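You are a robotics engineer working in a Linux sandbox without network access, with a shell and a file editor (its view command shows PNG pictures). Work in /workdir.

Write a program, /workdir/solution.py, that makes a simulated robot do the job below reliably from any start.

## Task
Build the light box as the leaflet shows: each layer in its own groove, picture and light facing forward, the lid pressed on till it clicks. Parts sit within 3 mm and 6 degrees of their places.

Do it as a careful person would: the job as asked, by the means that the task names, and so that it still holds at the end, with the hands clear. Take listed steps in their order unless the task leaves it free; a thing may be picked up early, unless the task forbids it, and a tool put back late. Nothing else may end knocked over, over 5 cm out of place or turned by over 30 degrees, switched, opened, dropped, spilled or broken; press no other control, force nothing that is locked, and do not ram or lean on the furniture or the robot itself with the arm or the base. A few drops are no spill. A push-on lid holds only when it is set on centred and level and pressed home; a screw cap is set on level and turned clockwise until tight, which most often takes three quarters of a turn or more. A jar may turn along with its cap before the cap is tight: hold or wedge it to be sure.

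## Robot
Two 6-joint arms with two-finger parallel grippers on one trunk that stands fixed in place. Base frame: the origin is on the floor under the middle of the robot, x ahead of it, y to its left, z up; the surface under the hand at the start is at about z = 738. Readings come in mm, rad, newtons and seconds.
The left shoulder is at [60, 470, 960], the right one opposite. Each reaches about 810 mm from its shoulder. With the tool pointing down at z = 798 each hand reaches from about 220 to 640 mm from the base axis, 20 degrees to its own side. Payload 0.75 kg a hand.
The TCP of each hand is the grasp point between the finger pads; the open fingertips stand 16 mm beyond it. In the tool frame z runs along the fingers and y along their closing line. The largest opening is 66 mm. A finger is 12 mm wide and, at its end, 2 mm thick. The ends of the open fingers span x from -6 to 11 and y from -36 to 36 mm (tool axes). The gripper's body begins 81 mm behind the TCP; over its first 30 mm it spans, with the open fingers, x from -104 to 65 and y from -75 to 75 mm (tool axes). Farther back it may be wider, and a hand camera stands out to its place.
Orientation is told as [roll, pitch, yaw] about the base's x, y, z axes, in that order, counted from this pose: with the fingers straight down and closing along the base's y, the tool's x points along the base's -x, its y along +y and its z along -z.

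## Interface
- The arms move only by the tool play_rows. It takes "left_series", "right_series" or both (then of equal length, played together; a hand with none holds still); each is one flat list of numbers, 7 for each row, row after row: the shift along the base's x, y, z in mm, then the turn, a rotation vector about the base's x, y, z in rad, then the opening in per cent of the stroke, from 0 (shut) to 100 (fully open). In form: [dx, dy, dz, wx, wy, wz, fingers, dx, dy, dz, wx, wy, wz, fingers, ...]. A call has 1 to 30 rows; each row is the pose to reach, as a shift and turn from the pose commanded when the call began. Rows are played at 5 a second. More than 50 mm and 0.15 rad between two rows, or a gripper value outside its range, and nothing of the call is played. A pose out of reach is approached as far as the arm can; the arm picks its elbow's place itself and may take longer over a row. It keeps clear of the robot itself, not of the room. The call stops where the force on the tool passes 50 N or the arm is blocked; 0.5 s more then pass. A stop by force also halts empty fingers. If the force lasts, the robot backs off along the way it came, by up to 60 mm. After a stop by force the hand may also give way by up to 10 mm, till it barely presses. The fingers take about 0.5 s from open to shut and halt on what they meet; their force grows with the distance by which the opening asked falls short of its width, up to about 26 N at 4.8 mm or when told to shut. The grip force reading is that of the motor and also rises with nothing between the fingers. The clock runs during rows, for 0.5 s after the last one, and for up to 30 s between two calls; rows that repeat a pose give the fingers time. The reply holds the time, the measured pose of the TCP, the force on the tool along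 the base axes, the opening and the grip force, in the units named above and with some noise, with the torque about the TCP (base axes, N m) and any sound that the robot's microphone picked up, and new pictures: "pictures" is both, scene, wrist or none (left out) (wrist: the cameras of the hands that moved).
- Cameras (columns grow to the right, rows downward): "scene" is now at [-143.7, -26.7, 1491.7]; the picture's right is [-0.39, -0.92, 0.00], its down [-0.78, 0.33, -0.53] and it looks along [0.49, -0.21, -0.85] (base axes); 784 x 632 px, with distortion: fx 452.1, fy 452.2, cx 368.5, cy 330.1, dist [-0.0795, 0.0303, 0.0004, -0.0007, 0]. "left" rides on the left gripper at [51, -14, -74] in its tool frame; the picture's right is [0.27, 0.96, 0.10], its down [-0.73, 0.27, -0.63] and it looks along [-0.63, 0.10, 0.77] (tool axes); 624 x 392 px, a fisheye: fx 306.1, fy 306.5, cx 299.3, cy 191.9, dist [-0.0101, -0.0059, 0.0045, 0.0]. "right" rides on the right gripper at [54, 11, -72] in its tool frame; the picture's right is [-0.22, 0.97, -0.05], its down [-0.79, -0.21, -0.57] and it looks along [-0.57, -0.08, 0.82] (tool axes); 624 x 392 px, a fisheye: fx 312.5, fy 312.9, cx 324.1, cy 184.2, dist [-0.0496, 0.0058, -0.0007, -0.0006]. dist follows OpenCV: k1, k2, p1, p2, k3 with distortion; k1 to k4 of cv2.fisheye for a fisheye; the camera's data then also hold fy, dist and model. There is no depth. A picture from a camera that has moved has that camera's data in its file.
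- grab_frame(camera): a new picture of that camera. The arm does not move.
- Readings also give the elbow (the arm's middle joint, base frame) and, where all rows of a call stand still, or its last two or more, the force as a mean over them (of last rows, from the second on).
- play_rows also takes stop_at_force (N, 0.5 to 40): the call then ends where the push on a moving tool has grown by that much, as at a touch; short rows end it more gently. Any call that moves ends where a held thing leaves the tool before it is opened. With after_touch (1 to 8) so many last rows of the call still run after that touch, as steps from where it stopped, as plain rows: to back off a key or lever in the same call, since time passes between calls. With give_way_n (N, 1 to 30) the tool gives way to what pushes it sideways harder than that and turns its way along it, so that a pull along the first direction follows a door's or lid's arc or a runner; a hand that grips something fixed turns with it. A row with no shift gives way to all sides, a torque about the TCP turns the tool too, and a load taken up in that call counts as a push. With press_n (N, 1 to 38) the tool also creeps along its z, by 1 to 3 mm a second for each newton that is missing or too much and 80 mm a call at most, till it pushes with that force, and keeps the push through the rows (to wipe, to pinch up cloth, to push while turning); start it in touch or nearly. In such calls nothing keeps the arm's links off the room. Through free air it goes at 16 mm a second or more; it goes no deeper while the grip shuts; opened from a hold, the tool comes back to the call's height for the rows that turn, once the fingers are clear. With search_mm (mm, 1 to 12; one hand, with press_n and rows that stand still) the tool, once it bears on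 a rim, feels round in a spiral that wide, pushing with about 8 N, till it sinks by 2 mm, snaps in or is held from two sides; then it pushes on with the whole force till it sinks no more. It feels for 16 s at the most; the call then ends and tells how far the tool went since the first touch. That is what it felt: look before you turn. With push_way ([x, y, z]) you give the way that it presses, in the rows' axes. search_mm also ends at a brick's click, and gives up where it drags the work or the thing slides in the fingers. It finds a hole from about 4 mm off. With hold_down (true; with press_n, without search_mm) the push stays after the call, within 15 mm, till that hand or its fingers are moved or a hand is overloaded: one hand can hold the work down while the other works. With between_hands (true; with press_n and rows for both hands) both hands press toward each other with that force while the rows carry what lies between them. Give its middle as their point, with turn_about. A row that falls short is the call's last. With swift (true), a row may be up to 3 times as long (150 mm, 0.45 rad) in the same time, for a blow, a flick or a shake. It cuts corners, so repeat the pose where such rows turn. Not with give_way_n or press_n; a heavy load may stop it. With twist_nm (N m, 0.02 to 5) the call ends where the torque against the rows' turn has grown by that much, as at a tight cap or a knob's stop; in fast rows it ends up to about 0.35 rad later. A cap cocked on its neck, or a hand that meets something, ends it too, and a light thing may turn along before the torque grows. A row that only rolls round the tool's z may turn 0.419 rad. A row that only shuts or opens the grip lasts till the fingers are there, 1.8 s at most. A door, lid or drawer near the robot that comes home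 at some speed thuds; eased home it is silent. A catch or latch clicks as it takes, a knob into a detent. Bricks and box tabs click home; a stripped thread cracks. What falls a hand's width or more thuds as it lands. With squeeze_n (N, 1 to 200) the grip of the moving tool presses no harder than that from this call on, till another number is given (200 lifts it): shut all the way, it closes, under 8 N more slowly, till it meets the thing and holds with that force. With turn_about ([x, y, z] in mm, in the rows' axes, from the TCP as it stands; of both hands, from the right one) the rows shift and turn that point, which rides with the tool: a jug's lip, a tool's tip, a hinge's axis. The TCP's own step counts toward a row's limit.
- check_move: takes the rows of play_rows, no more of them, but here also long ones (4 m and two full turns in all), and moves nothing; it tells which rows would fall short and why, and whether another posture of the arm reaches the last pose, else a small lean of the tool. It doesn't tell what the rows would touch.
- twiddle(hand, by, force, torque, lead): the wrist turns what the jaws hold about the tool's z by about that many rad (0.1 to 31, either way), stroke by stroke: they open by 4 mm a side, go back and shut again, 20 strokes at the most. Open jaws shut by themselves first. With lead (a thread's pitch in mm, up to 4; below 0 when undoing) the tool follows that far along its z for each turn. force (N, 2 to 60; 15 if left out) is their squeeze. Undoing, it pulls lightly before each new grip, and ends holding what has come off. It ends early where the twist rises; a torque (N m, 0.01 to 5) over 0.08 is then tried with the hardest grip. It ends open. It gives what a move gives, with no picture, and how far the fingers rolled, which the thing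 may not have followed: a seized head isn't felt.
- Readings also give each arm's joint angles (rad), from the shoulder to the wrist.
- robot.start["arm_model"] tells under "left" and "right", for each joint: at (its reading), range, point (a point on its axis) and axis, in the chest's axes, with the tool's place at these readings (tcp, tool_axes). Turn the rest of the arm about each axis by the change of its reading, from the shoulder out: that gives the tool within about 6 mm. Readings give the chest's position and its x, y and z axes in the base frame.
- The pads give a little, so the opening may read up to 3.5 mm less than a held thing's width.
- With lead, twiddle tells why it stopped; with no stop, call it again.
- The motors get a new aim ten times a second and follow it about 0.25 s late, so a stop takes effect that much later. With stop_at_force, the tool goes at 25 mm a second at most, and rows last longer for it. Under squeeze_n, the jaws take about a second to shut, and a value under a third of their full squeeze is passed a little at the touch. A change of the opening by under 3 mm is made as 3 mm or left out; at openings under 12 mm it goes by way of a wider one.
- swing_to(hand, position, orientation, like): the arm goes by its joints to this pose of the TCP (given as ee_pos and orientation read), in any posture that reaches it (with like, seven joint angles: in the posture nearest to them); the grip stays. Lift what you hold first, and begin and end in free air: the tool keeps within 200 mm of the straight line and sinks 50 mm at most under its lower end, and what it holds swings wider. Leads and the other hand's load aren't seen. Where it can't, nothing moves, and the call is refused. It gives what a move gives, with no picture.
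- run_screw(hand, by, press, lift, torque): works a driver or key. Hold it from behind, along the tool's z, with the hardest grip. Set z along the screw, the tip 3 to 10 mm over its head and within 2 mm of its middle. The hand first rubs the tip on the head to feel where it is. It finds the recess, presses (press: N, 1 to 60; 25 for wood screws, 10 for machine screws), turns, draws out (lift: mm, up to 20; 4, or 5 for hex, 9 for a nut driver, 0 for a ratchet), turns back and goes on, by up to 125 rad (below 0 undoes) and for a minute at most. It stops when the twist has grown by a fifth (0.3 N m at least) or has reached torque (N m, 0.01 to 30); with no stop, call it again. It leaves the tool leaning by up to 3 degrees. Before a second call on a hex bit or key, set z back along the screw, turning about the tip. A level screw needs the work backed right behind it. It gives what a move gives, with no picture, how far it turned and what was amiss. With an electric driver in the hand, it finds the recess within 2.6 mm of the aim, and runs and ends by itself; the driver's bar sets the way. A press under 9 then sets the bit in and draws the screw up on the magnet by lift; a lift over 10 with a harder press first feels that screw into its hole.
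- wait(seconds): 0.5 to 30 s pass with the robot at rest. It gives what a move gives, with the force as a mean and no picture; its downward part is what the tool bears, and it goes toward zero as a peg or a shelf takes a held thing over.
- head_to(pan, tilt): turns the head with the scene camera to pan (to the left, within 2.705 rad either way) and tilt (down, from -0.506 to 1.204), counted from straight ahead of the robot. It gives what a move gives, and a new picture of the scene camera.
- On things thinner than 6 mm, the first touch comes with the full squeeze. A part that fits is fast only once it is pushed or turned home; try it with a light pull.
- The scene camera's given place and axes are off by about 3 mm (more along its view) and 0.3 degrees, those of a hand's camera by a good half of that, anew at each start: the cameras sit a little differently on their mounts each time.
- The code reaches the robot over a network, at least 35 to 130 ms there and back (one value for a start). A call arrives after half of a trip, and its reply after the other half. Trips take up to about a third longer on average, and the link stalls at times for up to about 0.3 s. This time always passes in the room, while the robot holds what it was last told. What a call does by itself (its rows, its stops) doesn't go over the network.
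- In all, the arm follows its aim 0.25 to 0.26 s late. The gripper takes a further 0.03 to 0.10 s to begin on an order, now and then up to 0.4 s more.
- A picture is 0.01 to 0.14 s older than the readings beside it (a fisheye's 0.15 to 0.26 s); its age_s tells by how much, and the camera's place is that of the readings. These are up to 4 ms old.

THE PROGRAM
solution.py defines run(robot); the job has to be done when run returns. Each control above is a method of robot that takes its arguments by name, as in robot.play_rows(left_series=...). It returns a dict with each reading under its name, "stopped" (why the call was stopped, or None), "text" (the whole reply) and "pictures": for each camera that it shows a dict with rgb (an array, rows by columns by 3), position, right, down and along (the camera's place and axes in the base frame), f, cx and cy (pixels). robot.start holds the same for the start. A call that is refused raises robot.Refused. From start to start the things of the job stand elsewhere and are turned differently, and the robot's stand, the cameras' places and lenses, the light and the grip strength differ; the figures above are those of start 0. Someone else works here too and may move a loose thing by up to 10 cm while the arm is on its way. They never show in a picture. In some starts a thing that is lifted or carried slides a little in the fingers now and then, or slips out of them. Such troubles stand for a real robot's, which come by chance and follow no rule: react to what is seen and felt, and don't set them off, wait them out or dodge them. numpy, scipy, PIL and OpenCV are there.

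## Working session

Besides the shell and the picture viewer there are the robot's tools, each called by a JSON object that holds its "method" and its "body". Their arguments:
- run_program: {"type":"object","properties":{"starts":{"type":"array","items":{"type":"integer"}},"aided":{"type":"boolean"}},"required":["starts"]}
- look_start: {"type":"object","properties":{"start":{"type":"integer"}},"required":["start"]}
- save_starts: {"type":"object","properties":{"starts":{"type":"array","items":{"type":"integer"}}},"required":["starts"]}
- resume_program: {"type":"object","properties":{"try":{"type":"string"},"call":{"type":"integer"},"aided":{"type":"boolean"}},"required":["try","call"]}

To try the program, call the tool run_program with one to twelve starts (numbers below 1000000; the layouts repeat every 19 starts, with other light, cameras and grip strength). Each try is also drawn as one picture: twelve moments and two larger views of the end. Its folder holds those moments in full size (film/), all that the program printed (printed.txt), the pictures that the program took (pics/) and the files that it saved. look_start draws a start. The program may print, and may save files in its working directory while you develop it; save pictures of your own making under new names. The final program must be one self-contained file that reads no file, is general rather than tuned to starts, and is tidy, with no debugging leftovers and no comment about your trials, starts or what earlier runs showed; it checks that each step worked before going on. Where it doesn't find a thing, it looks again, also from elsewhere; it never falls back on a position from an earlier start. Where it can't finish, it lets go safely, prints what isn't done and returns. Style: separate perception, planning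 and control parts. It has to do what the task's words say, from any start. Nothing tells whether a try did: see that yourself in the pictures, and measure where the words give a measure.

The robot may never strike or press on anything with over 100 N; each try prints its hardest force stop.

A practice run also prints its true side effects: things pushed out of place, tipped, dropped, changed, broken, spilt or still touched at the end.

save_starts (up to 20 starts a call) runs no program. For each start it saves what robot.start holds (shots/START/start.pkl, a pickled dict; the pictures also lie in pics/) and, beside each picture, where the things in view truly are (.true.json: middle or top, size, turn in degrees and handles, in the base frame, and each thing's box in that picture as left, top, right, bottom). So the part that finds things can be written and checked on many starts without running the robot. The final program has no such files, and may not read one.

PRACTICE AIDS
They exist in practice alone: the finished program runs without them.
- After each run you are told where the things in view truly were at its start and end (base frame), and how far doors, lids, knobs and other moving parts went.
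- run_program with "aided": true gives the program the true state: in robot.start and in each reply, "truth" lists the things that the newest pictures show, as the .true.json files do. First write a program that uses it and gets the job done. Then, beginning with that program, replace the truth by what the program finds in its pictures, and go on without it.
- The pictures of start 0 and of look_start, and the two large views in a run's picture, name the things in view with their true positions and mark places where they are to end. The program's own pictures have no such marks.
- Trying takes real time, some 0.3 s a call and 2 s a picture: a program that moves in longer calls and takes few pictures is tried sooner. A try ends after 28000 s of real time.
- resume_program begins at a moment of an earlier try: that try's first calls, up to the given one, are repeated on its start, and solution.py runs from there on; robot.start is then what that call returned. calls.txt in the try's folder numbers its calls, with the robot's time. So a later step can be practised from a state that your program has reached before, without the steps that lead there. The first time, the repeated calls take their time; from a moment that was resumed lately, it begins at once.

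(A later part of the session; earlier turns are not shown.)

```bash
cd /workdir && cat src/a_geometry.py src/b_models.py
```

```text
"""Builds the light box: six layers go into their grooves, back to front, and the lid is pressed on.

The parts of this file: geometry, models of the kit and the hand, perception, planning, control, the job.
Lengths are in mm and angles in rad. The axes of the case and of every part in its place are
x from the front to the back, y to the left and z up; the origin is the middle of the underside.
"""
import heapq
import itertools
from collections import namedtuple

import cv2
import numpy as np
from scipy import ndimage
from scipy.linalg import block_diag
from scipy.spatial import ConvexHull
from scipy.spatial.distance import cdist
from scipy.spatial.transform import Rotation

DEG = np.pi / 180
X, Y, Z = np.eye(3)
FINGERS_DOWN = np.diag([-1.0, 1.0, -1.0])


class Trouble(Exception):
    """A step did not work."""


# ======================================================================== geometry

def rot(vector):
    return cv2.Rodrigues(np.asarray(vector, float))[0]


def rotvec(matrix):
    return Rotation.from_matrix(matrix).as_rotvec()


def rx(a):
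    c, s = np.cos(a), np.sin(a)
    return np.array([[1, 0, 0], [0, c, -s], [0, s, c]])


def ry(a):
    c, s = np.cos(a), np.sin(a)
    return np.array([[c, 0, s], [0, 1, 0], [-s, 0, c]])


def rz(a):
    c, s = np.cos(a), np.sin(a)
    return np.array([[c, -s, 0], [s, c, 0], [0, 0, 1]])


def pose(R=None, p=(0, 0, 0)):
    T = np.eye(4)
    if R is not None:
        T[:3, :3] = R
    T[:3, 3] = p
    return T


def shift(x=0.0, y=0.0, z=0.0):
    return pose(p=(x, y, z))


def inv(T):
    return pose(T[:3, :3].T, -T[:3, :3].T @ T[:3, 3])


def apply(T, points):
    return np.asarray(points, float) @ T[:3, :3].T + T[:3, 3]


def norm(v):
    return np.linalg.norm(v, axis=-1)


def unit(v):
    v = np.asarray(v, float)
    return v / np.maximum(norm(v), 1e-12)[..., None]


def twist(T):
    """Turn and shift of a pose as six numbers."""
    return np.r_[rotvec(T[:3, :3]), T[:3, 3]]


def untwist(d):
    return pose(rot(d[:3]), d[3:6])


def blend(A, B, share):
    """The pose at a share of the straight way from A to B."""
    return A @ untwist(twist(inv(A) @ B) * share)


def heading(T):
    return np.arctan2(-T[0, 1], T[1, 1])


def upright(T):
    return pose(rz(heading(T)), T[:3, 3])


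def tilt(T):
    return np.arccos(np.clip(T[2, 2], -1, 1))


def corners(low, high):
    return np.array(list(itertools.product(*zip(low, high))), float)


def grid(*axes):
    return np.stack(np.meshgrid(*axes, indexing="ij"), -1).reshape(-1, len(axes)).astype(float)


class Kinematics:
    """Closed-form model of one arm. Joints: waist, shoulder, elbow, forearm roll, wrist bend, wrist roll."""

    JOINTS = [0, 1, 3, 4, 5, 6]

    def __init__(self, start, side):
        model = start["arm_model"][side]
        point, axis = np.array(model["point"]), np.array(model["axis"])
        upper, fore, hand = point[3] - point[1], point[5] - point[3], np.array(model["tcp"]) - point[5]
        self.shoulder = point[1] + start["chest position"]
        self.upper, self.fore, self.hand = norm(upper), norm(fore), norm(hand)
        self.crank = np.arctan2(np.cross(axis[1], Z) @ upper, upper[2]) - model["at"][1]
        self.sign = np.sign([axis[0, 2], 1, 1, axis[4] @ fore, 1, axis[6] @ hand])
        self.low, self.high = np.array(model["range"])[self.JOINTS].T

    def joints(self, reading):
        return np.array(reading)[self.JOINTS] * self.sign

    def links(self, q):
        """Elbow point, wrist point and tool pose."""
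        waist = rz(q[0])
        elbow = self.shoulder + waist @ ry(q[1] + self.crank)[:, 2] * self.upper
        forearm = waist @ ry(q[1] + q[2])
        wrist = elbow + forearm[:, 2] * self.fore
        R = forearm @ rz(q[3]) @ ry(q[4]) @ rz(q[5])
        return elbow, wrist, pose(R, wrist + R[:, 2] * self.hand)

    def forward(self, q):
        return self.links(q)[2]

    def to_wrist(self, T):
        return T[:3, 3] - T[:3, 2] * self.hand - self.shoulder

    def spare(self, T):
        """How much farther the arm could stretch."""
        return self.upper + self.fore - norm(self.to_wrist(T))

    def inverse(self, T):
        """Joints for a tool pose with the elbow up; for a pose out of reach, those of the stretched arm."""
        w = self.to_wrist(T)
        a, b = self.upper, self.fore
        d = min(max(norm(w), 60.0), a + b - 0.5)
        slope = np.arctan2(np.hypot(w[0], w[1]), w[2])
        q0 = np.arctan2(w[1], w[0])
        q1 = slope - np.arccos((a * a + d * d - b * b) / (2 * a * d)) - self.crank
        q2 = slope + np.arccos((b * b + d * d - a * a) / (2 * b * d)) - q1
        M = (rz(q0) @ ry(q1 + q2)).T @ T[:3, :3]
        bend = np.arccos(min(max(M[2, 2], -1.0), 1.0))
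        return np.array([q0, q1, q2, np.arctan2(M[1, 2], M[0, 2]), bend, np.arctan2(M[2, 1], -M[2, 0])])

    def allows(self, q, margin=0.04):
        return bool(np.all((q > self.low + margin) & (q < self.high - margin)) and q[4] > 0.22 + margin)

    def screws(self, q):
        """The joints' axes, a point on each, and the tool pose."""
        elbow, wrist, T = self.links(q)
        sideways = rz(q[0])[:, 1]
        axes = np.array([Z, sideways, sideways, unit(wrist - elbow), T[:3, :3] @ rz(-q[5])[:, 1], T[:3, 2]])
        return axes, np.array([self.shoulder, self.shoulder, elbow, wrist, wrist, wrist]), T

    def jacobian(self, q):
        """Twist of the tool, in its own axes, for each joint."""
        axes, points, T = self.screws(q)
        return np.hstack([axes @ T[:3, :3], np.cross(axes, T[:3, 3] - points) @ T[:3, :3]]).T

    def load(self, q):
        """The arm's own weight on each joint, about 1 when it is large."""
        axes, points, T = self.screws(q)
        levers = np.outer([1, 1, 0, 0, 0, 0], points[2] - self.shoulder) + 1.4 * (points[3] - points) + 72 * T[:3, 2]
        return -np.cross(axes, levers)[:, 2] / [700, 700, 400, 70, 70, 70]


# ======================================================================== models of the kit and the hand
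# Sizes of the kit are those at scale 1; its scale is measured with the cameras.

CASE_HALF = np.array([41.8, 75.0])
CASE_HEIGHT = 111.3
CASE_WALL = 3.6
CASE_FLOOR = 9.5
FUNNEL_DEPTH = 7.7
RIB_TIP, RIB_FACE, GROOVE_BED = 62.9, 61.1, 67.7
Groove = namedtuple("Groove", "x mouth width")
GROOVES = [Groove(29.5, 11.2, 6.5)] + [Groove(16.12 - 11.45 * i, 7.8, 3.1) for i in range(5)]

LAYER_HALF, LAYER_HEIGHT = 66.8, 100.2
THICKNESS = {"panel": 5.6, "night": 2.2, "hill": 2.2, "fir": 2.2, "stag": 2.2, "pane": 1.8}
PICTURES = ("night", "hill", "fir", "stag")
HOLDER_HALF, HOLDER_HEIGHT = np.array([11.0, 43.0]), 17.0

LID_HALF = np.array([46.3, 79.4])
LID_HEIGHT, LID_SKIRT = 12.2, 8.9
KNOB_RADIUS, KNOB_TOP = 11.1, 29.0

BOARD_LEVEL = 747.0  # roughly; the cameras measure it
STROKE = 66.0
FINGERTIP = 16.0


def hull(points):
    """Bounding planes of a convex solid."""
    return np.unique(ConvexHull(points).equations.round(6), axis=0)


class Shape:
    """Convex solids, and points on the edges of their faces.

    An edge point counts while its own face is seen and the face beyond the edge is turned
    toward the eye by less than `limit` (0: only as an outline). `look` names what the own face
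    looks like, and `span` is the face's width, which has to fill a few pixels.
    """

    FIELDS = ("point", "step", "inward", "face", "beyond", "limit", "span", "weight", "look")

    def __init__(self):
        self.solids, self.rows = [], []

    def edge(self, a, b, inward, face, beyond, look, count, limit=0.0, span=1e3, weight=1.0):
        a, b = np.array(a, float), np.array(b, float)
        for share in (np.arange(count) + 1) / (count + 1):
            self.rows.append((a + (b - a) * share, (b - a) / count, inward, face, beyond, limit, span, weight, look))

    def prism(self, outline, bottom, top, look, spacing):
        """An upright prism on a counter-clockwise outline."""
        outline = np.column_stack([outline, np.zeros(len(outline))])
        self.solids.append(hull(np.vstack([outline + Z * bottom, outline + Z * top])))
        sides = np.roll(outline, -1, 0) - outline
        normals = unit(np.cross(sides, Z))
        rising = max(2, int((top - bottom) / spacing))
        for i, (a, side, normal) in enumerate(zip(outline, sides, normals)):
            count = max(2, int(norm(side) / spacing))
            span = min(np.ptp(outline @ normal), top - bottom)
            weight = 3.0 if norm(side) < 0.1 * np.ptp(outline @ normal) else 1.0
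            for height, cap in ((top, Z), (bottom, -Z)):
                ends = a + Z * height, a + side + Z * height
                self.edge(*ends, -normal, cap, normal, look, count, weight=weight)
                self.edge(*ends, -cap, normal, cap, look, count, weight=weight)
                self.edge(*ends, -normal, cap, -normal, "crease", count, span=span, weight=0.5 * weight)
            ends = a + Z * bottom, a + Z * top
            self.edge(*ends, unit(side), normal, normals[i - 1], look, rising)
            self.edge(*ends, -unit(sides[i - 1]), normals[i - 1], normal, look, rising)

    def done(self):
        for name, column in zip(self.FIELDS, zip(*self.rows)):
            setattr(self, name, np.array(column))
        return self


def rectangle(half):
    return np.array([(1, -1), (1, 1), (-1, 1), (-1, -1)]) * np.asarray(half)


def case_shape():
    shape = Shape()
    (d, w), top, low = CASE_HALF, CASE_HEIGHT, CASE_HEIGHT - FUNNEL_DEPTH
    back, mouth = d - CASE_WALL, w - CASE_WALL
    shape.solids += [hull(corners((back, -w, 0), (d, w, top))), hull(corners((-d, -w, 0), (d, w, CASE_FLOOR)))]

    def outline(a, b, one, other, count):
        shape.edge(a, b, -other, one, other, "darker", count)
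        shape.edge(a, b, -one, other, one, "darker", count)

    outline((d, -w, top), (d, w, top), Z, X, 24)
    for s in (-1, 1):
        out = s * Y
        outline((s * d, -60, 0), (s * d, 60, 0), -Z, s * X, 14)
        outline((-28, s * w, 0), (28, s * w, 0), -Z, out, 8)
        outline((-d, s * w, top), (d, s * w, top), Z, out, 16)
        for end in (-1, 1):
            outline((end * d, s * w, 8), (end * d, s * w, top), end * X, out, 14)
        shape.solids.append(hull(np.vstack([corners((-d, s * GROOVE_BED, 0), (d, s * w, low)),
                                            corners((-d, s * mouth, top), (d, s * w, top))])))
        shape.edge((-d, s * GROOVE_BED, 12), (-d, s * GROOVE_BED, low), -out, -X, Z, "brighter", 12, 2, 7)
        shape.edge((-d, s * RIB_FACE, 12), (-d, s * RIB_FACE, low), out, -X, -out, "brighter", 10, span=7)
        bounds = [Groove(back, 0, 0)] + GROOVES + [Groove(-d, 0, 0)]
        for behind, before in zip(bounds, bounds[1:]):
            a, b = before.x + before.mouth / 2, behind.x - behind.mouth / 2
            a_low, b_low = before.x + before.width / 2, behind.x - behind.width / 2
            shape.solids.append(hull(np.vstack([corners((a_low, s * RIB_FACE, 0), (b_low, s * mouth, low)),
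                                                corners((a, s * RIB_TIP, top), (b, s * mouth, top))])))
            for x, x_low, inward, groove in ((a, a_low, X, before), (b, b_low, -X, behind)):
                if x > -d:
                    shape.edge((x, s * RIB_TIP, top), (x, s * mouth, top), inward, Z, Z, "brighter", 3, 2, 4.5)
                if groove.width:
                    shape.edge((x_low, s * RIB_FACE, 15), (x_low, s * RIB_FACE, low), inward,
                               unit(-0.3 * out - inward), -inward, "brighter", 5, 0.05, weight=0.6)
            shape.edge((a, s * mouth, top), (b, s * mouth, top), -out, Z, Z, "brighter", 2, 2)
            shape.edge((a, s * RIB_TIP, top), (b, s * RIB_TIP, top), out, Z, Z, "brighter", 2, 2)
    return shape.done()


def layer_shape(name):
    shape = Shape()
    shape.prism(rectangle((THICKNESS[name] / 2, LAYER_HALF)), 0, LAYER_HEIGHT, name, 4.5)
    return shape.done()


def lid_shape():
    shape = Shape()
    shape.prism(rectangle(LID_HALF), 0, LID_HEIGHT, "dark", 4.0)
    around = np.arange(20) * 18 * DEG
    shape.prism(KNOB_RADIUS * np.column_stack([np.cos(around), np.sin(around)]), LID_HEIGHT, KNOB_TOP, "brass", 4.0)
    return shape.done()


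def holder_shape():
    shape = Shape()
    shape.solids.append(hull(corners((*-HOLDER_HALF, -1), (*HOLDER_HALF, HOLDER_HEIGHT))))
    return shape


def hand_shape(width):
    """What a hand hides from a camera, with the fingers that far apart."""
    shape = Shape()
    for s in (-1, 1):
        inner = s * width / 2
        shape.solids.append(hull(np.vstack([corners((-7, inner + s * 0.8, 17), (7, inner + s * 4, 17)),
                                            corners((-26, inner + s * 6, -45), (26, inner + s * 27, -45))])))
        shape.solids.append(hull(corners((-27, inner + s * 6, -85), (27, inner + s * 37, -34))))
    shape.solids.append(hull(corners((-40, -75, -125), (36, 75, -80))))
    return shape


SHAPES = {name: layer_shape(name) for name in THICKNESS}
SHAPES.update(case=case_shape(), lid=lid_shape(), holder=holder_shape())


def extent(name):
    """Lowest and highest corner of the box around a part."""
    if name == "case":
        return np.array([(*-CASE_HALF, 0), (*CASE_HALF, CASE_HEIGHT)])
    if name == "lid":
        return np.array([(*-LID_HALF, 0), (*LID_HALF, LID_HEIGHT)])
    if name == "holder":
        return np.array([(*-HOLDER_HALF, 0), (*HOLDER_HALF, HOLDER_HEIGHT)])
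    return np.array([(-THICKNESS[name] / 2, -LAYER_HALF, 0), (THICKNESS[name] / 2, LAYER_HALF, LAYER_HEIGHT)])


HAND_BALLS = np.array([(0, y, -103, 28) for y in (-50, -17, 17, 50)]
                      + [(46, 0, -86, 22), (-48, 0, -118, 22), (-80, 0, -108, 28), (0, 0, -150, 40)], float)
FINGER_BALLS = np.array([(0, 1, 10, 6), (0, 4, -4, 10), (0, 9, -24, 17), (0, 17, -55, 26)], float)


def hand_balls(width):
    """Balls (middle and radius) that cover a hand."""
    finger = FINGER_BALLS + (0, width / 2, 0, 0)
    return np.vstack([HAND_BALLS, finger, finger * (1, -1, 1, 1)])


def part_balls(name, scale):
    low, high = extent(name) * scale
    axes = [np.linspace(a + 4, b - 4, int((b - a) / 16) + 1) if b - a > 16 else [(a + b) / 2] for a, b in zip(low, high)]
    return grid(*axes, [8])


def moved(T, balls):
    return np.column_stack([apply(T, balls[:, :3]), balls[:, 3]])


class Kit:
    """Where the things are, as last seen. `seated` gives the groove of each layer that is in the case."""

    def __init__(self):
        self.scale, self.case = 1.0, None
        self.loose, self.seated, self.holders = {}, {}, []

    def seat(self, groove, height=0.0):
        """The place of a layer in a groove, or of the lid (groove None), raised by a height."""
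        x, z = (0, CASE_HEIGHT - LID_SKIRT) if groove is None else (GROOVES[groove].x, CASE_FLOOR)
        return self.case @ shift(x * self.scale, 0, z * self.scale + height)

    def things(self, without=()):
        """Name and pose of all that is not in a hand."""
        things = [("case", self.case)] + list(self.loose.items()) + [("holder", T) for T in self.holders]
        things += [(name, self.seat(groove)) for name, groove in self.seated.items()]
        return [(name, T) for name, T in things if name not in without]
```

```bash
cd /workdir && cat src/f_planning.py src/g_control.py
```

```text
# ======================================================================== planning

Grasp = namedtuple("Grasp", "pose way cost")
Step = namedtuple("Step", "arm grasp slant place")
HOVER, RELEASE = 22.0, 13.0


def gap(a, b):
    return (cdist(a[:, :3], b[:, :3]) - a[:, 3:] - b[:, 3]).min()


def leaning(lean, camera):
    """Tool axes with the fingers closing along x and the hand leaning toward y; `camera` (1 or -1) picks its side."""
    along = -np.array([0, np.sin(lean), np.cos(lean)])
    return np.column_stack([np.cross(camera * X, along), camera * X, along])


def layer_grasps(scale):
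    """Ways to pinch the border of a layer; `way` leads from the part to the hand."""
    half, top = LAYER_HALF * scale, LAYER_HEIGHT * scale
    options = [((0, y, top), Z, 0, 0.3 + abs(y) / 100) for y in (-45, -22, 0, 22, 45)]
    for s in (-1, 1):
        options += [((0, s * y, top), Z, s * lean, ((lean - 28) / 40) ** 2 + (y / 70) ** 2)
                    for y in (0, 25, 48) for lean in (10, 20, 30, 40, 48, 56)]
        options += [((0, s * half, z), s * Y, s * lean, 0.8) for z in (0.5 * top, top - 18) for lean in (55, 72, 90)]
        options += [((0, s * 30, 0), -Z, s * lean, 0.4) for lean in (135, 160)]
    grasps = []
    for (spot, way, lean, cost), camera in itertools.product(options, (1, -1)):
        R = leaning(lean * DEG, camera)
        depth = FINGERTIP * -(way @ R[:, 2]) - 12.5
        grasps.append(Grasp(pose(R, spot + way * depth), way, cost + max(0.0, -way @ R[:, 0])))
    return grasps


def lid_grasps(scale):
    grasps = []
    for turn, lean, camera in grid(np.arange(0, 360, 15), (0, 15, 28, 37), (1, -1)):
        R = rz(turn * DEG) @ leaning(lean * DEG, camera)
        height = LID_HEIGHT * scale + 3.5 + FINGERTIP * np.cos(lean * DEG) + 4 * np.sin(lean * DEG)
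        spot = Z * height - R[:, 2] * (1, 1, 0) * 9
        grasps.append(Grasp(pose(R, spot), Z, ((lean - 10) / 40) ** 2 + max(0.0, -R[2, 0])))
    return grasps


def grasping(place, grasp, slant=0.0, back=0.0):
    """The tool pose for a grasp, drawn back along its way and slanted about the part's upright axis."""
    return place @ pose(rz(slant) @ grasp.pose[:3, :3], grasp.pose[:3, 3] + back * grasp.way)


class Room:
    """Boxes that the arms keep clear of."""

    FAR = 3000.0

    def __init__(self, kit, arms, without=()):
        far = self.FAR
        boxes = [(T, *(extent(name) * kit.scale)) for name, T in kit.things(without)]
        boxes += [(kit.case, (x, -far, -far), (far, far, z)) for x, z in ((-far, 0), (140, 60), (168, 150), (190, 285))]
        boxes.append((np.eye(4), (-far, -far, -far), (140, far, 860)))
        boxes += [(pose(rz(turn), arm.kin.shoulder), (-98, -60, -far), (98, 60, -60))
                  for arm in arms for turn in (0, 60 * DEG, 120 * DEG)]
        self.back = np.array([inv(box[0]) for box in boxes])
        self.low, self.high = (np.array([box[k] for box in boxes], float)[:, None] for k in (1, 2))

    def clearance(self, balls):
        points = balls[:, :3] @ self.back[:, :3, :3].transpose(0, 2, 1) + self.back[:, None, :3, 3]
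        return (norm(points - np.clip(points, self.low, self.high)) - balls[:, 3]).min()


class Planner:
    """Chooses grasps, handovers, viewpoints and ways through free air."""

    def __init__(self, arms, kit):
        self.arms, self.kit = arms, kit

    def other(self, arm):
        return self.arms[arm is self.arms[0]]

    def balls(self, arm, q, width=None, loaded=True):
        """Balls that cover an arm, its hand and what it holds."""
        elbow, wrist, T = arm.kin.links(q)
        shares = np.linspace(0, 1, 7)[:, None]
        limbs = np.vstack([elbow + (wrist - elbow) * shares, elbow + (arm.kin.shoulder - elbow) * shares[1:4]])
        balls = [np.column_stack([limbs, np.full(len(limbs), 42.0)]),
                 moved(T, hand_balls(arm.width if width is None else width))]
        if loaded and arm.held:
            balls.append(moved(T @ arm.grip, part_balls(arm.held, self.kit.scale)))
        return np.vstack(balls)

    def strain(self, arm, poses, room, margin, balls):
        """The cost of taking up these poses: infinite where one is out of reach or too near to something."""
        cost = 0.0
        for T in poses:
            q = arm.joints_for(T)
            if q is None or room.clearance(moved(T, balls)) < margin:
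                return np.inf
            limit = min((q - arm.kin.low).min(), (arm.kin.high - q).min(), q[4] - 0.22)
            cost = max(cost, 0.8 * ramp(arm.kin.spare(arm.kin.forward(q)), 35, 0) + 0.8 * ramp(limit, 0.25, 0))
        return cost

    def pick_cost(self, arm, grasp, place, room, slants):
        for slant in slants:
            poses = [grasping(place, grasp, slant, back) for back in (0, 35)]
            cost = self.strain(arm, poses + [shift(z=30) @ poses[0]], room, 7, hand_balls(30))
            if cost < np.inf:
                return cost + 7 * abs(slant) + 22 * slant ** 2, slant
        return np.inf, 0.0

    def place_cost(self, arm, grasp, groove, room):
        if grasp.way[2] < 1:
            return np.inf
        top = (CASE_HEIGHT - CASE_FLOOR) * self.kit.scale + HOVER
        poses = [grasping(self.kit.seat(groove, height), grasp) for height in (top, RELEASE)]
        return 1.5 * self.strain(arm, poses, room, 7, HAND_BALLS) + grasp.cost

    def meeting(self, giver, given, taker, taken, room):
        """Where to hold a layer so that the other hand can take it, or None."""
        if min(gap(moved(given.pose, hand_balls(30)), moved(grasping(np.eye(4), taken, back=back), hand_balls(30)))
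               for back in (0, 50)) < 22:
            return None
        if gap(moved(grasping(np.eye(4), given, back=50), hand_balls(30)), moved(taken.pose, hand_balls(30))) < 22:
            return None
        left, right = (given, taken) if giver.side == "left" else (taken, given)
        wrists = [apply(grasp.pose, (0, 0, -200)) for grasp in (left, right)]
        across, middle = unit(wrists[0] - wrists[1]), (left.pose[:3, 3] + right.pose[:3, 3]) / 2
        up = np.cross(X, across)
        up *= np.sign(up @ (wrists[0] - middle) + 1e-6)
        R = np.array([np.cross(across, up), across, up])
        for x, height, turn in ((330, 290, 0), (330, 290, 20), (330, 290, -20), (400, 330, 0), (260, 330, 0)):
            place = pose(rx(turn * DEG) @ R, (x, 0, self.kit.case[2, 3] + height)) @ pose(p=-middle)
            if all(self.strain(arm, [grasping(place, grasp, back=back) for back in (0, 50)], room, 25, HAND_BALLS) < 0.5
                   for arm, grasp in ((giver, given), (taker, taken))):
                return place
        return None

    def layer_steps(self, name, groove, holder=None):
        """The cheapest chain of grasps that brings a layer to its groove: a pick, then handovers."""
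        kit, grasps = self.kit, layer_grasps(self.kit.scale)
        room = Room(kit, self.arms, [name, *kit.seated])
        order, queue, closed = itertools.count(), [], set()
        slants = [0.0] + [s * a * DEG for a in (4, 8, 12, 17, 22, 28, 34) for s in (1, -1)]
        if holder:
            grasp = Grasp(inv(holder.grip), holder.way, 0.0)
            queue.append((0.0, next(order), [Step(holder, grasp, 0.0, holder.pose() @ holder.grip)], False))
        else:
            for arm, grasp in itertools.product(self.arms, [grasp for grasp in grasps if grasp.way[2] >= 0]):
                cost, slant = self.pick_cost(arm, grasp, kit.loose[name], room, slants)
                heapq.heappush(queue, (cost + grasp.cost, next(order), [Step(arm, grasp, slant, kit.loose[name])], False))
        while queue and queue[0][0] < np.inf:
            cost, _, steps, complete = heapq.heappop(queue)
            if complete:
                return steps
            arm, grasp, _, place = steps[-1]
            if (arm, id(grasp)) in closed:
                continue
            if place is None:
                place = self.meeting(steps[-2].arm, steps[-2].grasp, arm, grasp, room)
                if place is None:
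                    continue
                steps = steps[:-1] + [Step(arm, grasp, 0.0, place)]
            closed.add((arm, id(grasp)))
            heapq.heappush(queue, (cost + self.place_cost(arm, grasp, groove, room), next(order), steps, True))
            for taken in grasps:
                step = Step(self.other(arm), taken, 0.0, None)
                heapq.heappush(queue, (cost + 2.5 + taken.cost, next(order), steps + [step], False))
        raise Trouble("no hand can bring it to the case")

    def lid_step(self):
        """The grasp for the lid, and its seat, which it fits either way round."""
        kit = self.kit
        room, best = Room(kit, self.arms, ["lid"]), (np.inf, None, None)
        for arm, grasp in itertools.product(self.arms, lid_grasps(kit.scale)):
            pick = self.pick_cost(arm, grasp, kit.loose["lid"], room, [0.0])[0] + grasp.cost
            for turn in (0, np.pi) if pick < best[0] else ():
                seat = kit.seat(None) @ pose(rz(turn))
                cost = pick + 1.5 * self.strain(arm, [grasping(seat, grasp, back=b) for b in (-10, 40)], room, 7, HAND_BALLS)
                cost += 0.3 * norm(twist(inv(seat) @ kit.loose["lid"])[:3])
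                if cost < best[0]:
                    best = cost, Step(arm, grasp, 0.0, kit.loose["lid"]), seat
        if best[1] is None:
            raise Trouble("no hand can bring it to the case")
        return best[1:]

    def viewpoint(self, arm, options, target, others):
        """The first of the (tool axes, distance, angle over the fingertips) from which a hand can see a target."""
        room, eye = Room(self.kit, self.arms), arm.mount[:3, 3]
        for R, distance, over in options:
            T = pose(R, target - R @ (eye + ry(over) @ unit(-eye) * distance))
            if self.strain(arm, [T], room, 28, hand_balls(STROKE)) < 0.6:
                q = arm.joints_for(T)
                if all(gap(self.balls(arm, q, STROKE), balls) > 45 for balls in others):
                    return q
        return None

    def watchpost(self, arm, others, round_by=40):
        """Joints with which a hand sees the case and what is held over it."""
        side, case = np.sign(arm.kin.shoulder[1]), self.kit.case
        axes = rot(np.cross(unit(-arm.mount[:3, 3]), Z) * 1.06)
        choices = grid(np.arange(10, 81, 10), (26, 35, 45), (330, 370, 420), (-50, -25, 0, 25, 50))
        choices = choices[np.argsort(norm((choices - (round_by, 35, 330, 0)) / (15, 10, 50, 30)))]
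        options = ((case[:3, :3] @ rz(-side * about * DEG) @ ry(down * DEG) @ rx(roll * DEG)
                    @ np.column_stack([Z, -Y, X]) @ axes, distance, 0.0) for about, down, distance, roll in choices)
        q = self.viewpoint(arm, options, apply(case, (0, 0, 72)), others)
        if q is None:
            raise Trouble("there is no place to watch the case from")
        return q

    def lookout(self, step, name, others):
        """Joints with which a hand sees the face of a layer that it is to take, or None."""
        arm, place = step.arm, step.place
        R = grasping(place, step.grasp, step.slant)[:3, :3]
        normal = place[:3, 0] * np.sign(place[:3, 0] @ (place[:3, 3] - arm.kin.shoulder))
        axis = unit(np.cross(R @ -arm.mount[:3, 3], normal))
        choices = grid((25, 38, 52), np.arange(-80, 81, 20), (230, 280))
        choices = choices[np.argsort(norm((choices - (38, 0, 230)) / (15, 25, 60)))]
        options = ((rot(normal * pitch * DEG) @ rot(axis * swing * DEG) @ R, distance, 12 * DEG)
                   for swing, pitch, distance in choices)
        return self.viewpoint(arm, options, apply(place, extent(name).mean(0)), others)

    def route(self, arm, goal):
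        """Waypoints in joint space that lead clear of everything to a goal, or None."""
        room, other = Room(self.kit, self.arms), self.other(arm)
        beside = self.balls(other, other.q)

        def clearance(q):
            balls = self.balls(arm, q)
            return min(room.clearance(balls), gap(balls, beside) - 12)

        ends = [(arm.kin.forward(q)[:3, 3], clearance(q) - 3) for q in (arm.q, goal)]

        def clear(a, b):
            for q in np.linspace(a, b, 3 + int(np.abs((b - a) * (3, 3, 2, 1, 1, 0.7)).max() / 0.09))[1:]:
                spot = arm.kin.forward(q)[:3, 3]
                if clearance(q) < min([28] + [least + 0.15 * norm(spot - end) for end, least in ends]):
                    return False
            return True

        if gap(self.balls(arm, goal), beside) < 15:
            return None
        if clear(arm.q, goal):
            return [goal]
        random = np.random.default_rng(0)
        raised = [[q] + [arm.kin.inverse(shift(*offset) @ arm.kin.forward(q)) for offset in
                         [(0, 0, 50), (-40, 0, 110)] + list(random.normal((-30, 0, 70), 70, (14, 3)))]
                  for q in (arm.q, goal)]
        outward = [q for q in raised[0] + [arm.home] if arm.kin.allows(q, 0) and clear(arm.q, q)]
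        inward = [q for q in raised[1] + [arm.home] if arm.kin.allows(q, 0) and clear(q, goal)]
        pairs = sorted(itertools.product(outward, inward),
                       key=lambda pair: norm(np.diff([arm.q, *pair, goal], axis=0)).sum())
        return next(([a, b, goal] for a, b in pairs if clear(a, b)), None)


# ======================================================================== control

class Arm:
    """Moves one arm. Its joints sag and stick, so the commands lead the wanted angles by amounts that are learned."""

    SAG = np.array([0, 17, 9.5, 11, 1, 0]) * 1e-3
    STICK = np.array([3.1, 18, 6.2, 2, 3.7, 1.9]) * 1e-3
    LEAST_MOVE = np.array([1, 1.5, 1.5, 2, 2, 2]) * 1e-3

    def __init__(self, robot, side):
        self.robot, self.side = robot, side
        self.kin = Kinematics(robot.start, side)
        self.error = ReadingError(self.kin)
        self.note(robot.start)
        self.mount = inv(self.read) @ View(robot.start["pictures"][side]).told
        self.home = self.kin.inverse(pose(FINGERS_DOWN, self.kin.shoulder * (1, 1.25, 1) + (220, 0, 90)))
        self.aim = self.q - np.array([0, 8, 9, 0, 0, 0]) * 1e-3
        self.lag = np.column_stack([np.zeros(6), self.SAG, self.STICK])
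        self.lag_doubt = np.array([np.diag([3e-3, 1e-3 + 0.2 * sag, 0.3 * stick]) ** 2 for _, sag, stick in self.lag])
        self.opening, self.still = 100.0, True
        self.held = self.grip = self.way = None

    def note(self, reply):
        R = Rotation.from_euler("xyz", reply[self.side + "_orientation"]).as_matrix()
        self.read = pose(R @ FINGERS_DOWN, reply[self.side + "_ee_pos"])
        self.q = self.kin.inverse(self.read)
        self.width = reply[self.side + "_grip_width"]
        self.force = np.array(reply[self.side + "_wrist_force"])
        self.text = reply["text"]

    def rest(self):
        if not self.still:
            self.note(self.robot.wait(seconds=0.5))
            self.still = True

    def pose(self):
        return self.read @ self.error.mean(self.q)

    def reading_for(self, T):
        return T @ inv(self.error.mean(self.kin.inverse(T)))

    def joints_for(self, T):
        """Joints that truly bring the tool to a pose, or None."""
        if self.kin.spare(T) < -20:
            return None
        T = self.reading_for(T)
        q = self.kin.inverse(T)
        return q if self.kin.spare(T) > 9 and self.kin.allows(q) else None

    def learn_lag(self, direction):
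        """Kalman update of each joint's offset, sag and stiction from where it came to rest."""
        load = self.kin.load(self.q)
        for j in np.flatnonzero(direction):
            h, doubt = np.array([1, load[j], -direction[j]]), self.lag_doubt[j]
            doubt[0, 0] += 0.5e-3 ** 2
            gain = doubt @ h / (h @ doubt @ h + 3e-3 ** 2)
            self.lag[j] += gain * np.clip(self.q[j] - self.aim[j] - h @ self.lag[j], -0.015, 0.015)
            doubt -= np.outer(gain, h @ doubt)

    def play(self, path, opening=None, free=True, **options):
        """Follows joint rows; `free` says that nothing is touched. Tells whether the end was reached."""
        self.opening = self.opening if opening is None else float(opening)
        for first in range(0, len(path), 30):
            origin, q, direction, rows = self.kin.forward(self.aim), self.q, np.zeros(6), []
            for want in path[first:first + 30]:
                moving = np.abs(want - q) > self.LEAST_MOVE
                direction, q = np.where(moving, np.sign(want - q), direction), np.where(moving, want, q)
                lag = self.lag[:, 0] + self.lag[:, 1] * self.kin.load(want) - self.lag[:, 2] * direction
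                self.aim = np.where(direction != 0, want - lag, self.aim)
                T = self.kin.forward(self.aim)
                rows += [*(T[:3, 3] - origin[:3, 3]), *rotvec(T[:3, :3] @ origin[:3, :3].T), self.opening]
            reply = self.robot.play_rows(**{self.side + "_series": [float(value) for value in rows]}, **options)
            self.note(reply)
            self.still = False
            if reply["stopped"] or "out of reach" in self.text:
                if "measured one" in self.text:
                    self.lag[:, 0] = lag = 0
                self.aim = self.q - lag
                self.lag_doubt[:, 0, 0] += 4e-3 ** 2
                return False
        if free:
            self.rest()
            self.learn_lag(direction)
        return True

    def swing(self, waypoints, opening=None):
        """Moves through waypoints by the joints, starting and ending gently."""
        points = np.array([self.q, *waypoints])
        fine = np.vstack([np.linspace(a, b, 20, endpoint=False) for a, b in zip(points, points[1:])] + [points[-1:]])
        poses = [self.kin.forward(q) for q in fine]
        steps = np.array([twist(inv(a) @ b) for a, b in zip(poses, poses[1:])])
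        effort = np.max([norm(steps[:, :3]) / 0.105, norm(steps[:, 3:]) / 30,
                         np.abs(np.diff(fine, axis=0)).max(1) / 0.16], 0)
        along = np.r_[0, np.cumsum(effort + 1e-9)]
        pace = np.r_[0.25, 0.6, np.ones(max(0, int(along[-1] - 0.7))), 0.6, 0.25]
        marks = np.cumsum(pace) / pace.sum() * along[-1]
        return self.play(np.column_stack([np.interp(marks, along, joint) for joint in fine.T]), opening)

    def slide(self, T, opening=None, stride=12.0, **options):
        """Moves the tool straight to a pose, or as near to it as the arm stretches."""
        goal = self.reading_for(T)
        way = twist(inv(self.read) @ goal)
        count = int(np.clip(np.ceil(max(norm(way[3:]) / stride, norm(way[:3]) / 0.07)), 2, 30))
        path = []
        for share in np.arange(1, count + 1) / count:
            step = blend(self.read, goal, share)
            step[:3, 3] -= unit(self.kin.to_wrist(step)) * max(0.0, 4 - self.kin.spare(step))
            path.append(np.clip(self.kin.inverse(step), self.kin.low + 0.02, self.kin.high - 0.02))
        if np.abs(np.diff([self.q, *path], axis=0)).max() > 1.0:
            raise Trouble("the wrist is at its end")
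        return self.play(path, opening, **options)

    def feel(self, T, force):
        """Slides to a pose and stops at a touch. Tells whether it got there.

        Friction in the joints of a stretched arm reads like a touch, so it goes on while it still makes way.
        """
        force += 14 * ramp(self.kin.spare(T), 90, 15)
        left = np.inf
        for _ in range(4):
            arrived = self.slide(T, stride=4.5, stop_at_force=float(force), free=False)
            before, left = left, norm(self.pose()[:3, 3] - T[:3, 3])
            if arrived or left < 3.5:
                return left < 8
            if left > before - 4:
                break
        return False

    def fingers(self, opening):
        self.play([self.q] * 3, opening, free=False)

    def carry(self, place, **options):
        """Moves the held part straight to a place."""
        return self.slide(place @ inv(self.grip), **options)
```

```bash
cd /workdir && cat src/h_job.py src/z_dev.py mk.sh
```

```text
# ======================================================================== the job

class Job:
    def __init__(self, robot):
        self.robot, self.kit = robot, Kit()
        self.arms = [Arm(robot, "left"), Arm(robot, "right")]
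        self.eyes, self.plan = Eyes(robot, self.arms, self.kit), Planner(self.arms, self.kit)
        self.order = ["panel", *PICTURES, "pane"]

    # ---- moving about

    def travel(self, arm, goal, opening=None):
        """Brings an arm to a goal through free air; the other one makes way if it has to."""
        if goal is None:
            raise Trouble("a place is out of reach")
        route, other = self.plan.route(arm, goal), self.plan.other(arm)
        if route is None and not other.held and goal is not arm.home:
            self.travel(other, other.home)
            route = self.plan.route(arm, goal)
        if route is None:
            raise Trouble("there is no free way for the %s arm" % arm.side)
        if not arm.swing(route, opening) and norm(arm.q - goal) > 0.1:
            self.check_hold(arm)
            raise Trouble("the %s arm was stopped on its way" % arm.side)

    def make_room(self, arm, poses):
        other = self.plan.other(arm)
        beside = self.plan.balls(other, other.q)
        if any(gap(self.plan.balls(arm, arm.kin.inverse(T), STROKE), beside) < 70 for T in poses):
            self.travel(other, other.home)

    def watch(self, watcher, holder, poses, round_by=40):
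        others = [self.plan.balls(holder, holder.kin.inverse(T)) for T in poses]
        self.travel(watcher, self.plan.watchpost(watcher, others, round_by), 100)

    def check_hold(self, arm):
        if arm.held and arm.width < 0.4:
            arm.held = None
            raise Trouble("it has slipped out of the fingers")

    # ---- finding things

    def search(self, find, what):
        """Tries the overview, then new ones with the head turned elsewhere."""
        middle = np.array([470.0, -80.0, BOARD_LEVEL]) if self.kit.case is None else self.kit.case[:3, 3]
        for aside in (None, 0, 250, -250):
            if aside is not None:
                self.eyes.look_around(middle + Y * aside)
            if self.eyes.overview and find():
                return
        raise Trouble("the %s is not to be seen" % what)

    def survey(self):
        kit, eyes = self.kit, self.eyes
        for arm in self.arms:
            arm.swing([arm.home])
        self.search(eyes.find_case, "case")
        for name in self.order + ["lid"]:
            eyes.find_part(name)
        for round_by in (45, 30, 60):
            for arm in self.arms:
                self.watch(arm, self.plan.other(arm), [self.plan.other(arm).read], round_by)
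            if eyes.calibrate():
                break
        for name in self.order + ["lid"]:
            eyes.find_part(name)
        kit.holders = [upright(kit.loose[name]) for name in self.order if name in kit.loose]

    def find_again(self, name):
        for arm in self.arms:
            self.travel(arm, arm.home, 100)
        self.eyes.overview = None
        self.search(self.eyes.find_case, "case")
        for other in self.kit.loose:
            self.eyes.find_part(other)
        self.search(lambda: self.eyes.find_part(name), name)

    # ---- taking a part

    def take(self, step, name, giver=None):
        """Looks at a part from aslant and from close by, and shuts the fingers on it."""
        arm, grasp, slant, place = step
        other = self.plan.other(arm)
        spread = np.array([4 * DEG, 1.5 * DEG, 1.5 * DEG, 4, 5, 5] if giver else [0.5 * DEG, 2 * DEG, 3 * DEG, 5, 4, 2])
        earlier = []
        lookout = None if name == "lid" else self.plan.lookout(step, name, [self.plan.balls(other, other.q)])
        if lookout is not None:
            self.travel(arm, lookout, 100)
            place, glance = self.eyes.sight(arm, name, place, spread)
            earlier = [glance]
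        if place is not None:
            self.note_place(name, place, giver)
            goals = (arm.joints_for(grasping(place, grasp, slant, back)) for back in (65, 50, 35))
            self.travel(arm, next((q for q in goals if q is not None), None), 100)
            place, _ = self.eyes.sight(arm, name, place, spread, earlier)
        if place is None:
            raise Trouble("it is not where it was")
        self.note_place(name, place, giver)
        opening = 70 if name == "lid" else 42 + 40 * abs(slant)
        arm.slide(grasping(place, grasp, slant, 24), opening)
        if not arm.feel(grasping(place, grasp, slant), 10):
            arm.slide(grasping(place, grasp, slant, 40))
            raise Trouble("the fingers met something")
        arm.fingers(0)
        thickness = (2 * KNOB_RADIUS if name == "lid" else THICKNESS[name]) * self.kit.scale
        if not max(0.4, thickness - 4) < arm.width < thickness + 3 + 25 * abs(slant):
            arm.fingers(opening)
            arm.slide(grasping(place, grasp, slant, 40))
            raise Trouble("the fingers missed it")
        arm.held, arm.way = name, grasp.way
        arm.grip = inv(grasp.pose)

    def note_place(self, name, place, giver):
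        if giver:
            giver.grip = inv(giver.pose()) @ place
        else:
            self.kit.loose[name] = place

    def pick(self, step, name):
        arm = step.arm
        at = grasping(step.place, step.grasp, step.slant)
        self.make_room(arm, [at, shift(z=130) @ at, shift(-90, 0, 70) @ at])
        self.take(step, name)
        del self.kit.loose[name]
        start = arm.pose()
        arm.slide(shift(z=28) @ start, stride=6, free=False)
        arm.slide(shift(z=150 if name == "lid" else 125) @ start, stride=20)
        self.check_hold(arm)

    def hand_over(self, step, name):
        taker = step.arm
        giver = self.plan.other(taker)
        self.travel(giver, giver.joints_for(step.place @ inv(giver.grip)))
        self.check_hold(giver)
        self.take(step._replace(place=giver.pose() @ giver.grip), name, giver)
        away = (giver.pose() @ giver.grip)[:3, :3] @ giver.way
        giver.fingers(45)
        giver.held = None
        giver.slide(pose(p=45 * away) @ giver.pose() @ shift(z=-15))
        taker.still = False
        taker.rest()
        self.check_hold(taker)

    # ---- putting it in

    def measure(self, arm):
        place = self.eyes.gauge(arm, self.plan.other(arm))
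        self.check_hold(arm)
        if place is None:
            raise Trouble("it is not seen in the hand")
        return place

    def present(self, arm, hover, lowest):
        """Brings the held part over the case, with the other hand watching."""
        poses = [T @ inv(arm.grip) for T in (hover, lowest)]
        self.travel(arm, arm.joints_for(poses[0]))
        self.check_hold(arm)
        self.watch(self.plan.other(arm), arm, poses)
        self.measure(arm)

    def let_go(self, arm, opening):
        arm.fingers(opening)
        arm.held = None
        arm.slide(shift(z=30) @ arm.pose(), free=False)
        arm.slide(shift(z=35) @ arm.pose(), 100)

    def thread(self, arm, groove):
        """Lines the held layer up over its groove and leads it in, until both lower corners are seen to be inside."""
        kit = self.kit
        rim = (CASE_HEIGHT - CASE_FLOOR) * kit.scale
        feet = np.array([(0, -LAYER_HALF, 0), (0, LAYER_HALF, 0)]) * kit.scale

        def miss(height):
            off = inv(kit.seat(groove, height)) @ self.measure(arm)
            DEBUG("miss", round(height), tw(off))
            return np.abs(apply(off, feet) - feet).max(0)

        self.present(arm, kit.seat(groove, rim + HOVER), kit.seat(groove, RELEASE))
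        for _ in range(8):
            arm.carry(kit.seat(groove, rim + 6), stride=6)
            if np.any(miss(rim + 6) > (1.8, 2.8, 4.5)):
                arm.carry(kit.seat(groove, rim + 14), stride=6)
                continue
            arm.feel(kit.seat(groove, rim - 16) @ inv(arm.grip), 7)
            if np.all(miss(rim - 16) < (3, 3.5, 7)):
                return
            arm.slide(shift(z=30) @ arm.pose(), stride=6, free=False)
            self.measure(arm)
        raise Trouble("it does not go into its groove")

    def fit_layer(self, name):
        kit, groove = self.kit, self.order.index(name)
        steps = self.plan.layer_steps(name, groove, self.holder())
        DEBUG("plan", name, steps)
        if not self.holder():
            self.pick(steps[0], name)
        for step in steps[1:]:
            self.hand_over(step, name)
        arm = steps[-1].arm
        self.thread(arm, groove)
        arm.feel(kit.seat(groove, RELEASE) @ inv(arm.grip), 12)
        self.let_go(arm, 20)
        off = self.eyes.inspect(name, kit.seat(groove))
        DEBUG("seated", name, None if off is None else tw(off))
        kit.seated[name] = groove

    def fit_lid(self, name):
        step, seat = self.plan.lid_step()
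        DEBUG("plan", "lid", [step])
        self.pick(step, "lid")
        arm = step.arm
        self.present(arm, seat @ shift(z=35), seat)
        skirt = LID_SKIRT * self.kit.scale
        for attempt in range(8):
            arm.carry(seat @ shift(z=skirt + 4), stride=6)
            DEBUG("lid over", tw(inv(seat) @ self.measure(arm)))
            arm.feel(seat @ shift(z=2) @ inv(arm.grip), 6)
            off = inv(seat) @ self.measure(arm)
            DEBUG("lid down", tw(off), arm.force)
            if off[2, 3] < 6.5:
                break
            arm.slide(shift(z=14) @ arm.pose(), stride=6, free=False)
            self.measure(arm)
        for force in (14, 24, 36):
            arm.play([arm.q] * 10, free=False, press_n=force, push_way=[0, 0, -1])
            snapped = "snap" in arm.text or "click" in arm.text
            DEBUG("pressed", force, arm.force, tw(inv(seat) @ self.measure(arm)))
            if snapped:
                break
        self.let_go(arm, 75)
        off = self.eyes.inspect("lid", seat)
        DEBUG("seated", name, None if off is None else tw(off))
        self.kit.seated[name] = None

    # ---- the whole

    def holder(self):
        return next((arm for arm in self.arms if arm.held), None)

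    def fit(self, name):
        """Puts one part in its place; after a mishap it looks round anew and tries again."""
        for attempt in range(4):
            try:
                if not self.holder() and (attempt or name not in self.kit.loose):
                    self.find_again(name)
                return self.fit_lid(name) if name == "lid" else self.fit_layer(name)
            except (Trouble, self.robot.Refused) as trouble:
                reason = trouble
                DEBUG("TROUBLE", name, trouble)
        raise Trouble("%s: %s" % (name, reason))

    def build(self):
        try:
            self.survey()
            for name in self.order + ["lid"]:
                self.fit(name)
            for arm in self.arms:
                self.travel(arm, arm.home)
            print("The light box is built.")
        except (Trouble, self.robot.Refused) as trouble:
            print("Not done:", ", ".join(name for name in self.order + ["lid"] if name not in self.kit.seated),
                  "(%s)" % trouble)


def run(robot):
    Job(robot).build()


# ---------------------------------------------------------------- DEV ONLY
import pickle, traceback, time as _time
np.set_printoptions(precision=1, suppress=True, linewidth=200)
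LOG = []
def tw(T):
    t = twist(T); return np.r_[t[:3] / DEG, t[3:]]
def desc(st):
    g = st.grasp.pose; lean = np.arctan2(-g[1, 2], -g[2, 2]) / DEG
    return f"{st.arm.side[0].upper()}(y{g[1,3]:.0f} z{g[2,3]:.0f} l{lean:.0f}{'^' if st.grasp.way@g[:3,0]>=0 else 'v'}{' s%.0f'%(st.slant/DEG) if st.slant else ''})"
import sys
def _fix_aim(name, kw):
    if name == 'play_rows':
        v = sys._getframe(2).f_locals; arm = v['self']; row = np.reshape(kw[arm.side + '_series'], (-1, 7))[-1]
        arm.aim = arm.kin.inverse(pose(rot(row[3:6]) @ v['origin'][:3, :3], v['origin'][:3, 3] + row[:3]))
_NOTES = []
def DEBUG(*a):
    a = [''.join(desc(s) for s in x) if isinstance(x, list) and x and isinstance(x[0], Step) else x for x in a]
    _NOTES.append(f"#{len(LOG) - 1} " + ' '.join(str(x) for x in a))
class _Spy:
    def __init__(s, robot):
        s._old = pickle.load(open(RESUME[0], 'rb'))[:RESUME[1] + 1] if RESUME and robot.start['time'] > 0 else []
        s._r = robot; s.start = s._old[0][2] if s._old else robot.start; s.Refused = robot.Refused; LOG.append(('start', {}, s.start))
    def __getattr__(s, name):
        def call(**kw):
            while len(LOG) < len(s._old) and s._old[len(LOG)][0] == 'wait' != name: LOG.append(s._old[len(LOG)])
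            if len(LOG) < len(s._old):
                if name == 'wait' != s._old[len(LOG)][0]: return next(l[2] for l in LOG[::-1] if 'time' in l[2])
                n, k, r = s._old[len(LOG)]
                assert n == name and ('left_series' in k) == ('left_series' in kw), ('diverged', len(LOG), n, name)
                _fix_aim(n, k); LOG.append((n, k, r)); _NOTES.clear(); return r
            r = getattr(s._r, name)(**kw); LOG.append((name, kw, r))
            x = [l for l in r['text'].split('\n') if l.strip() and not l.startswith(('left_', 'right_', 'chest', 'head', 'time', 'right joints allow', 'left joints allow', 'taken'))]
            if x and name != 'check_move': DEBUG(name, ' '.join(x)[:230])
            return r
        return call
_run = run
def run(robot):
    t0 = _time.time(); c0 = _time.process_time()
    try: _run(_Spy(robot))
    except Exception: print(traceback.format_exc()[-700:])
    finally:
        pickle.dump(LOG, open('log.pkl', 'wb'))
        open('notes.txt', 'w').write('\n'.join(_NOTES) + '\n')
        print('calls', len(LOG), 'pics', sum(l[0] == 'grab_frame' for l in LOG), 'real', round(_time.time() - t0), 'cpu', round(_time.process_time() - c0))
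#!/bin/sh
# mk.sh [RUNDIR CALL] : dev build, optionally for resume_program
cd /workdir; cat src/[a-h]_*.py src/z_dev.py > solution.py
if [ -n "$1" ]; then echo "RESUME = ('/workdir/runs/$1/log.pkl', $2)" >> solution.py; else echo "RESUME = None" >> solution.py; fi
python3 -c "import ast;ast.parse(open('solution.py').read())"
```

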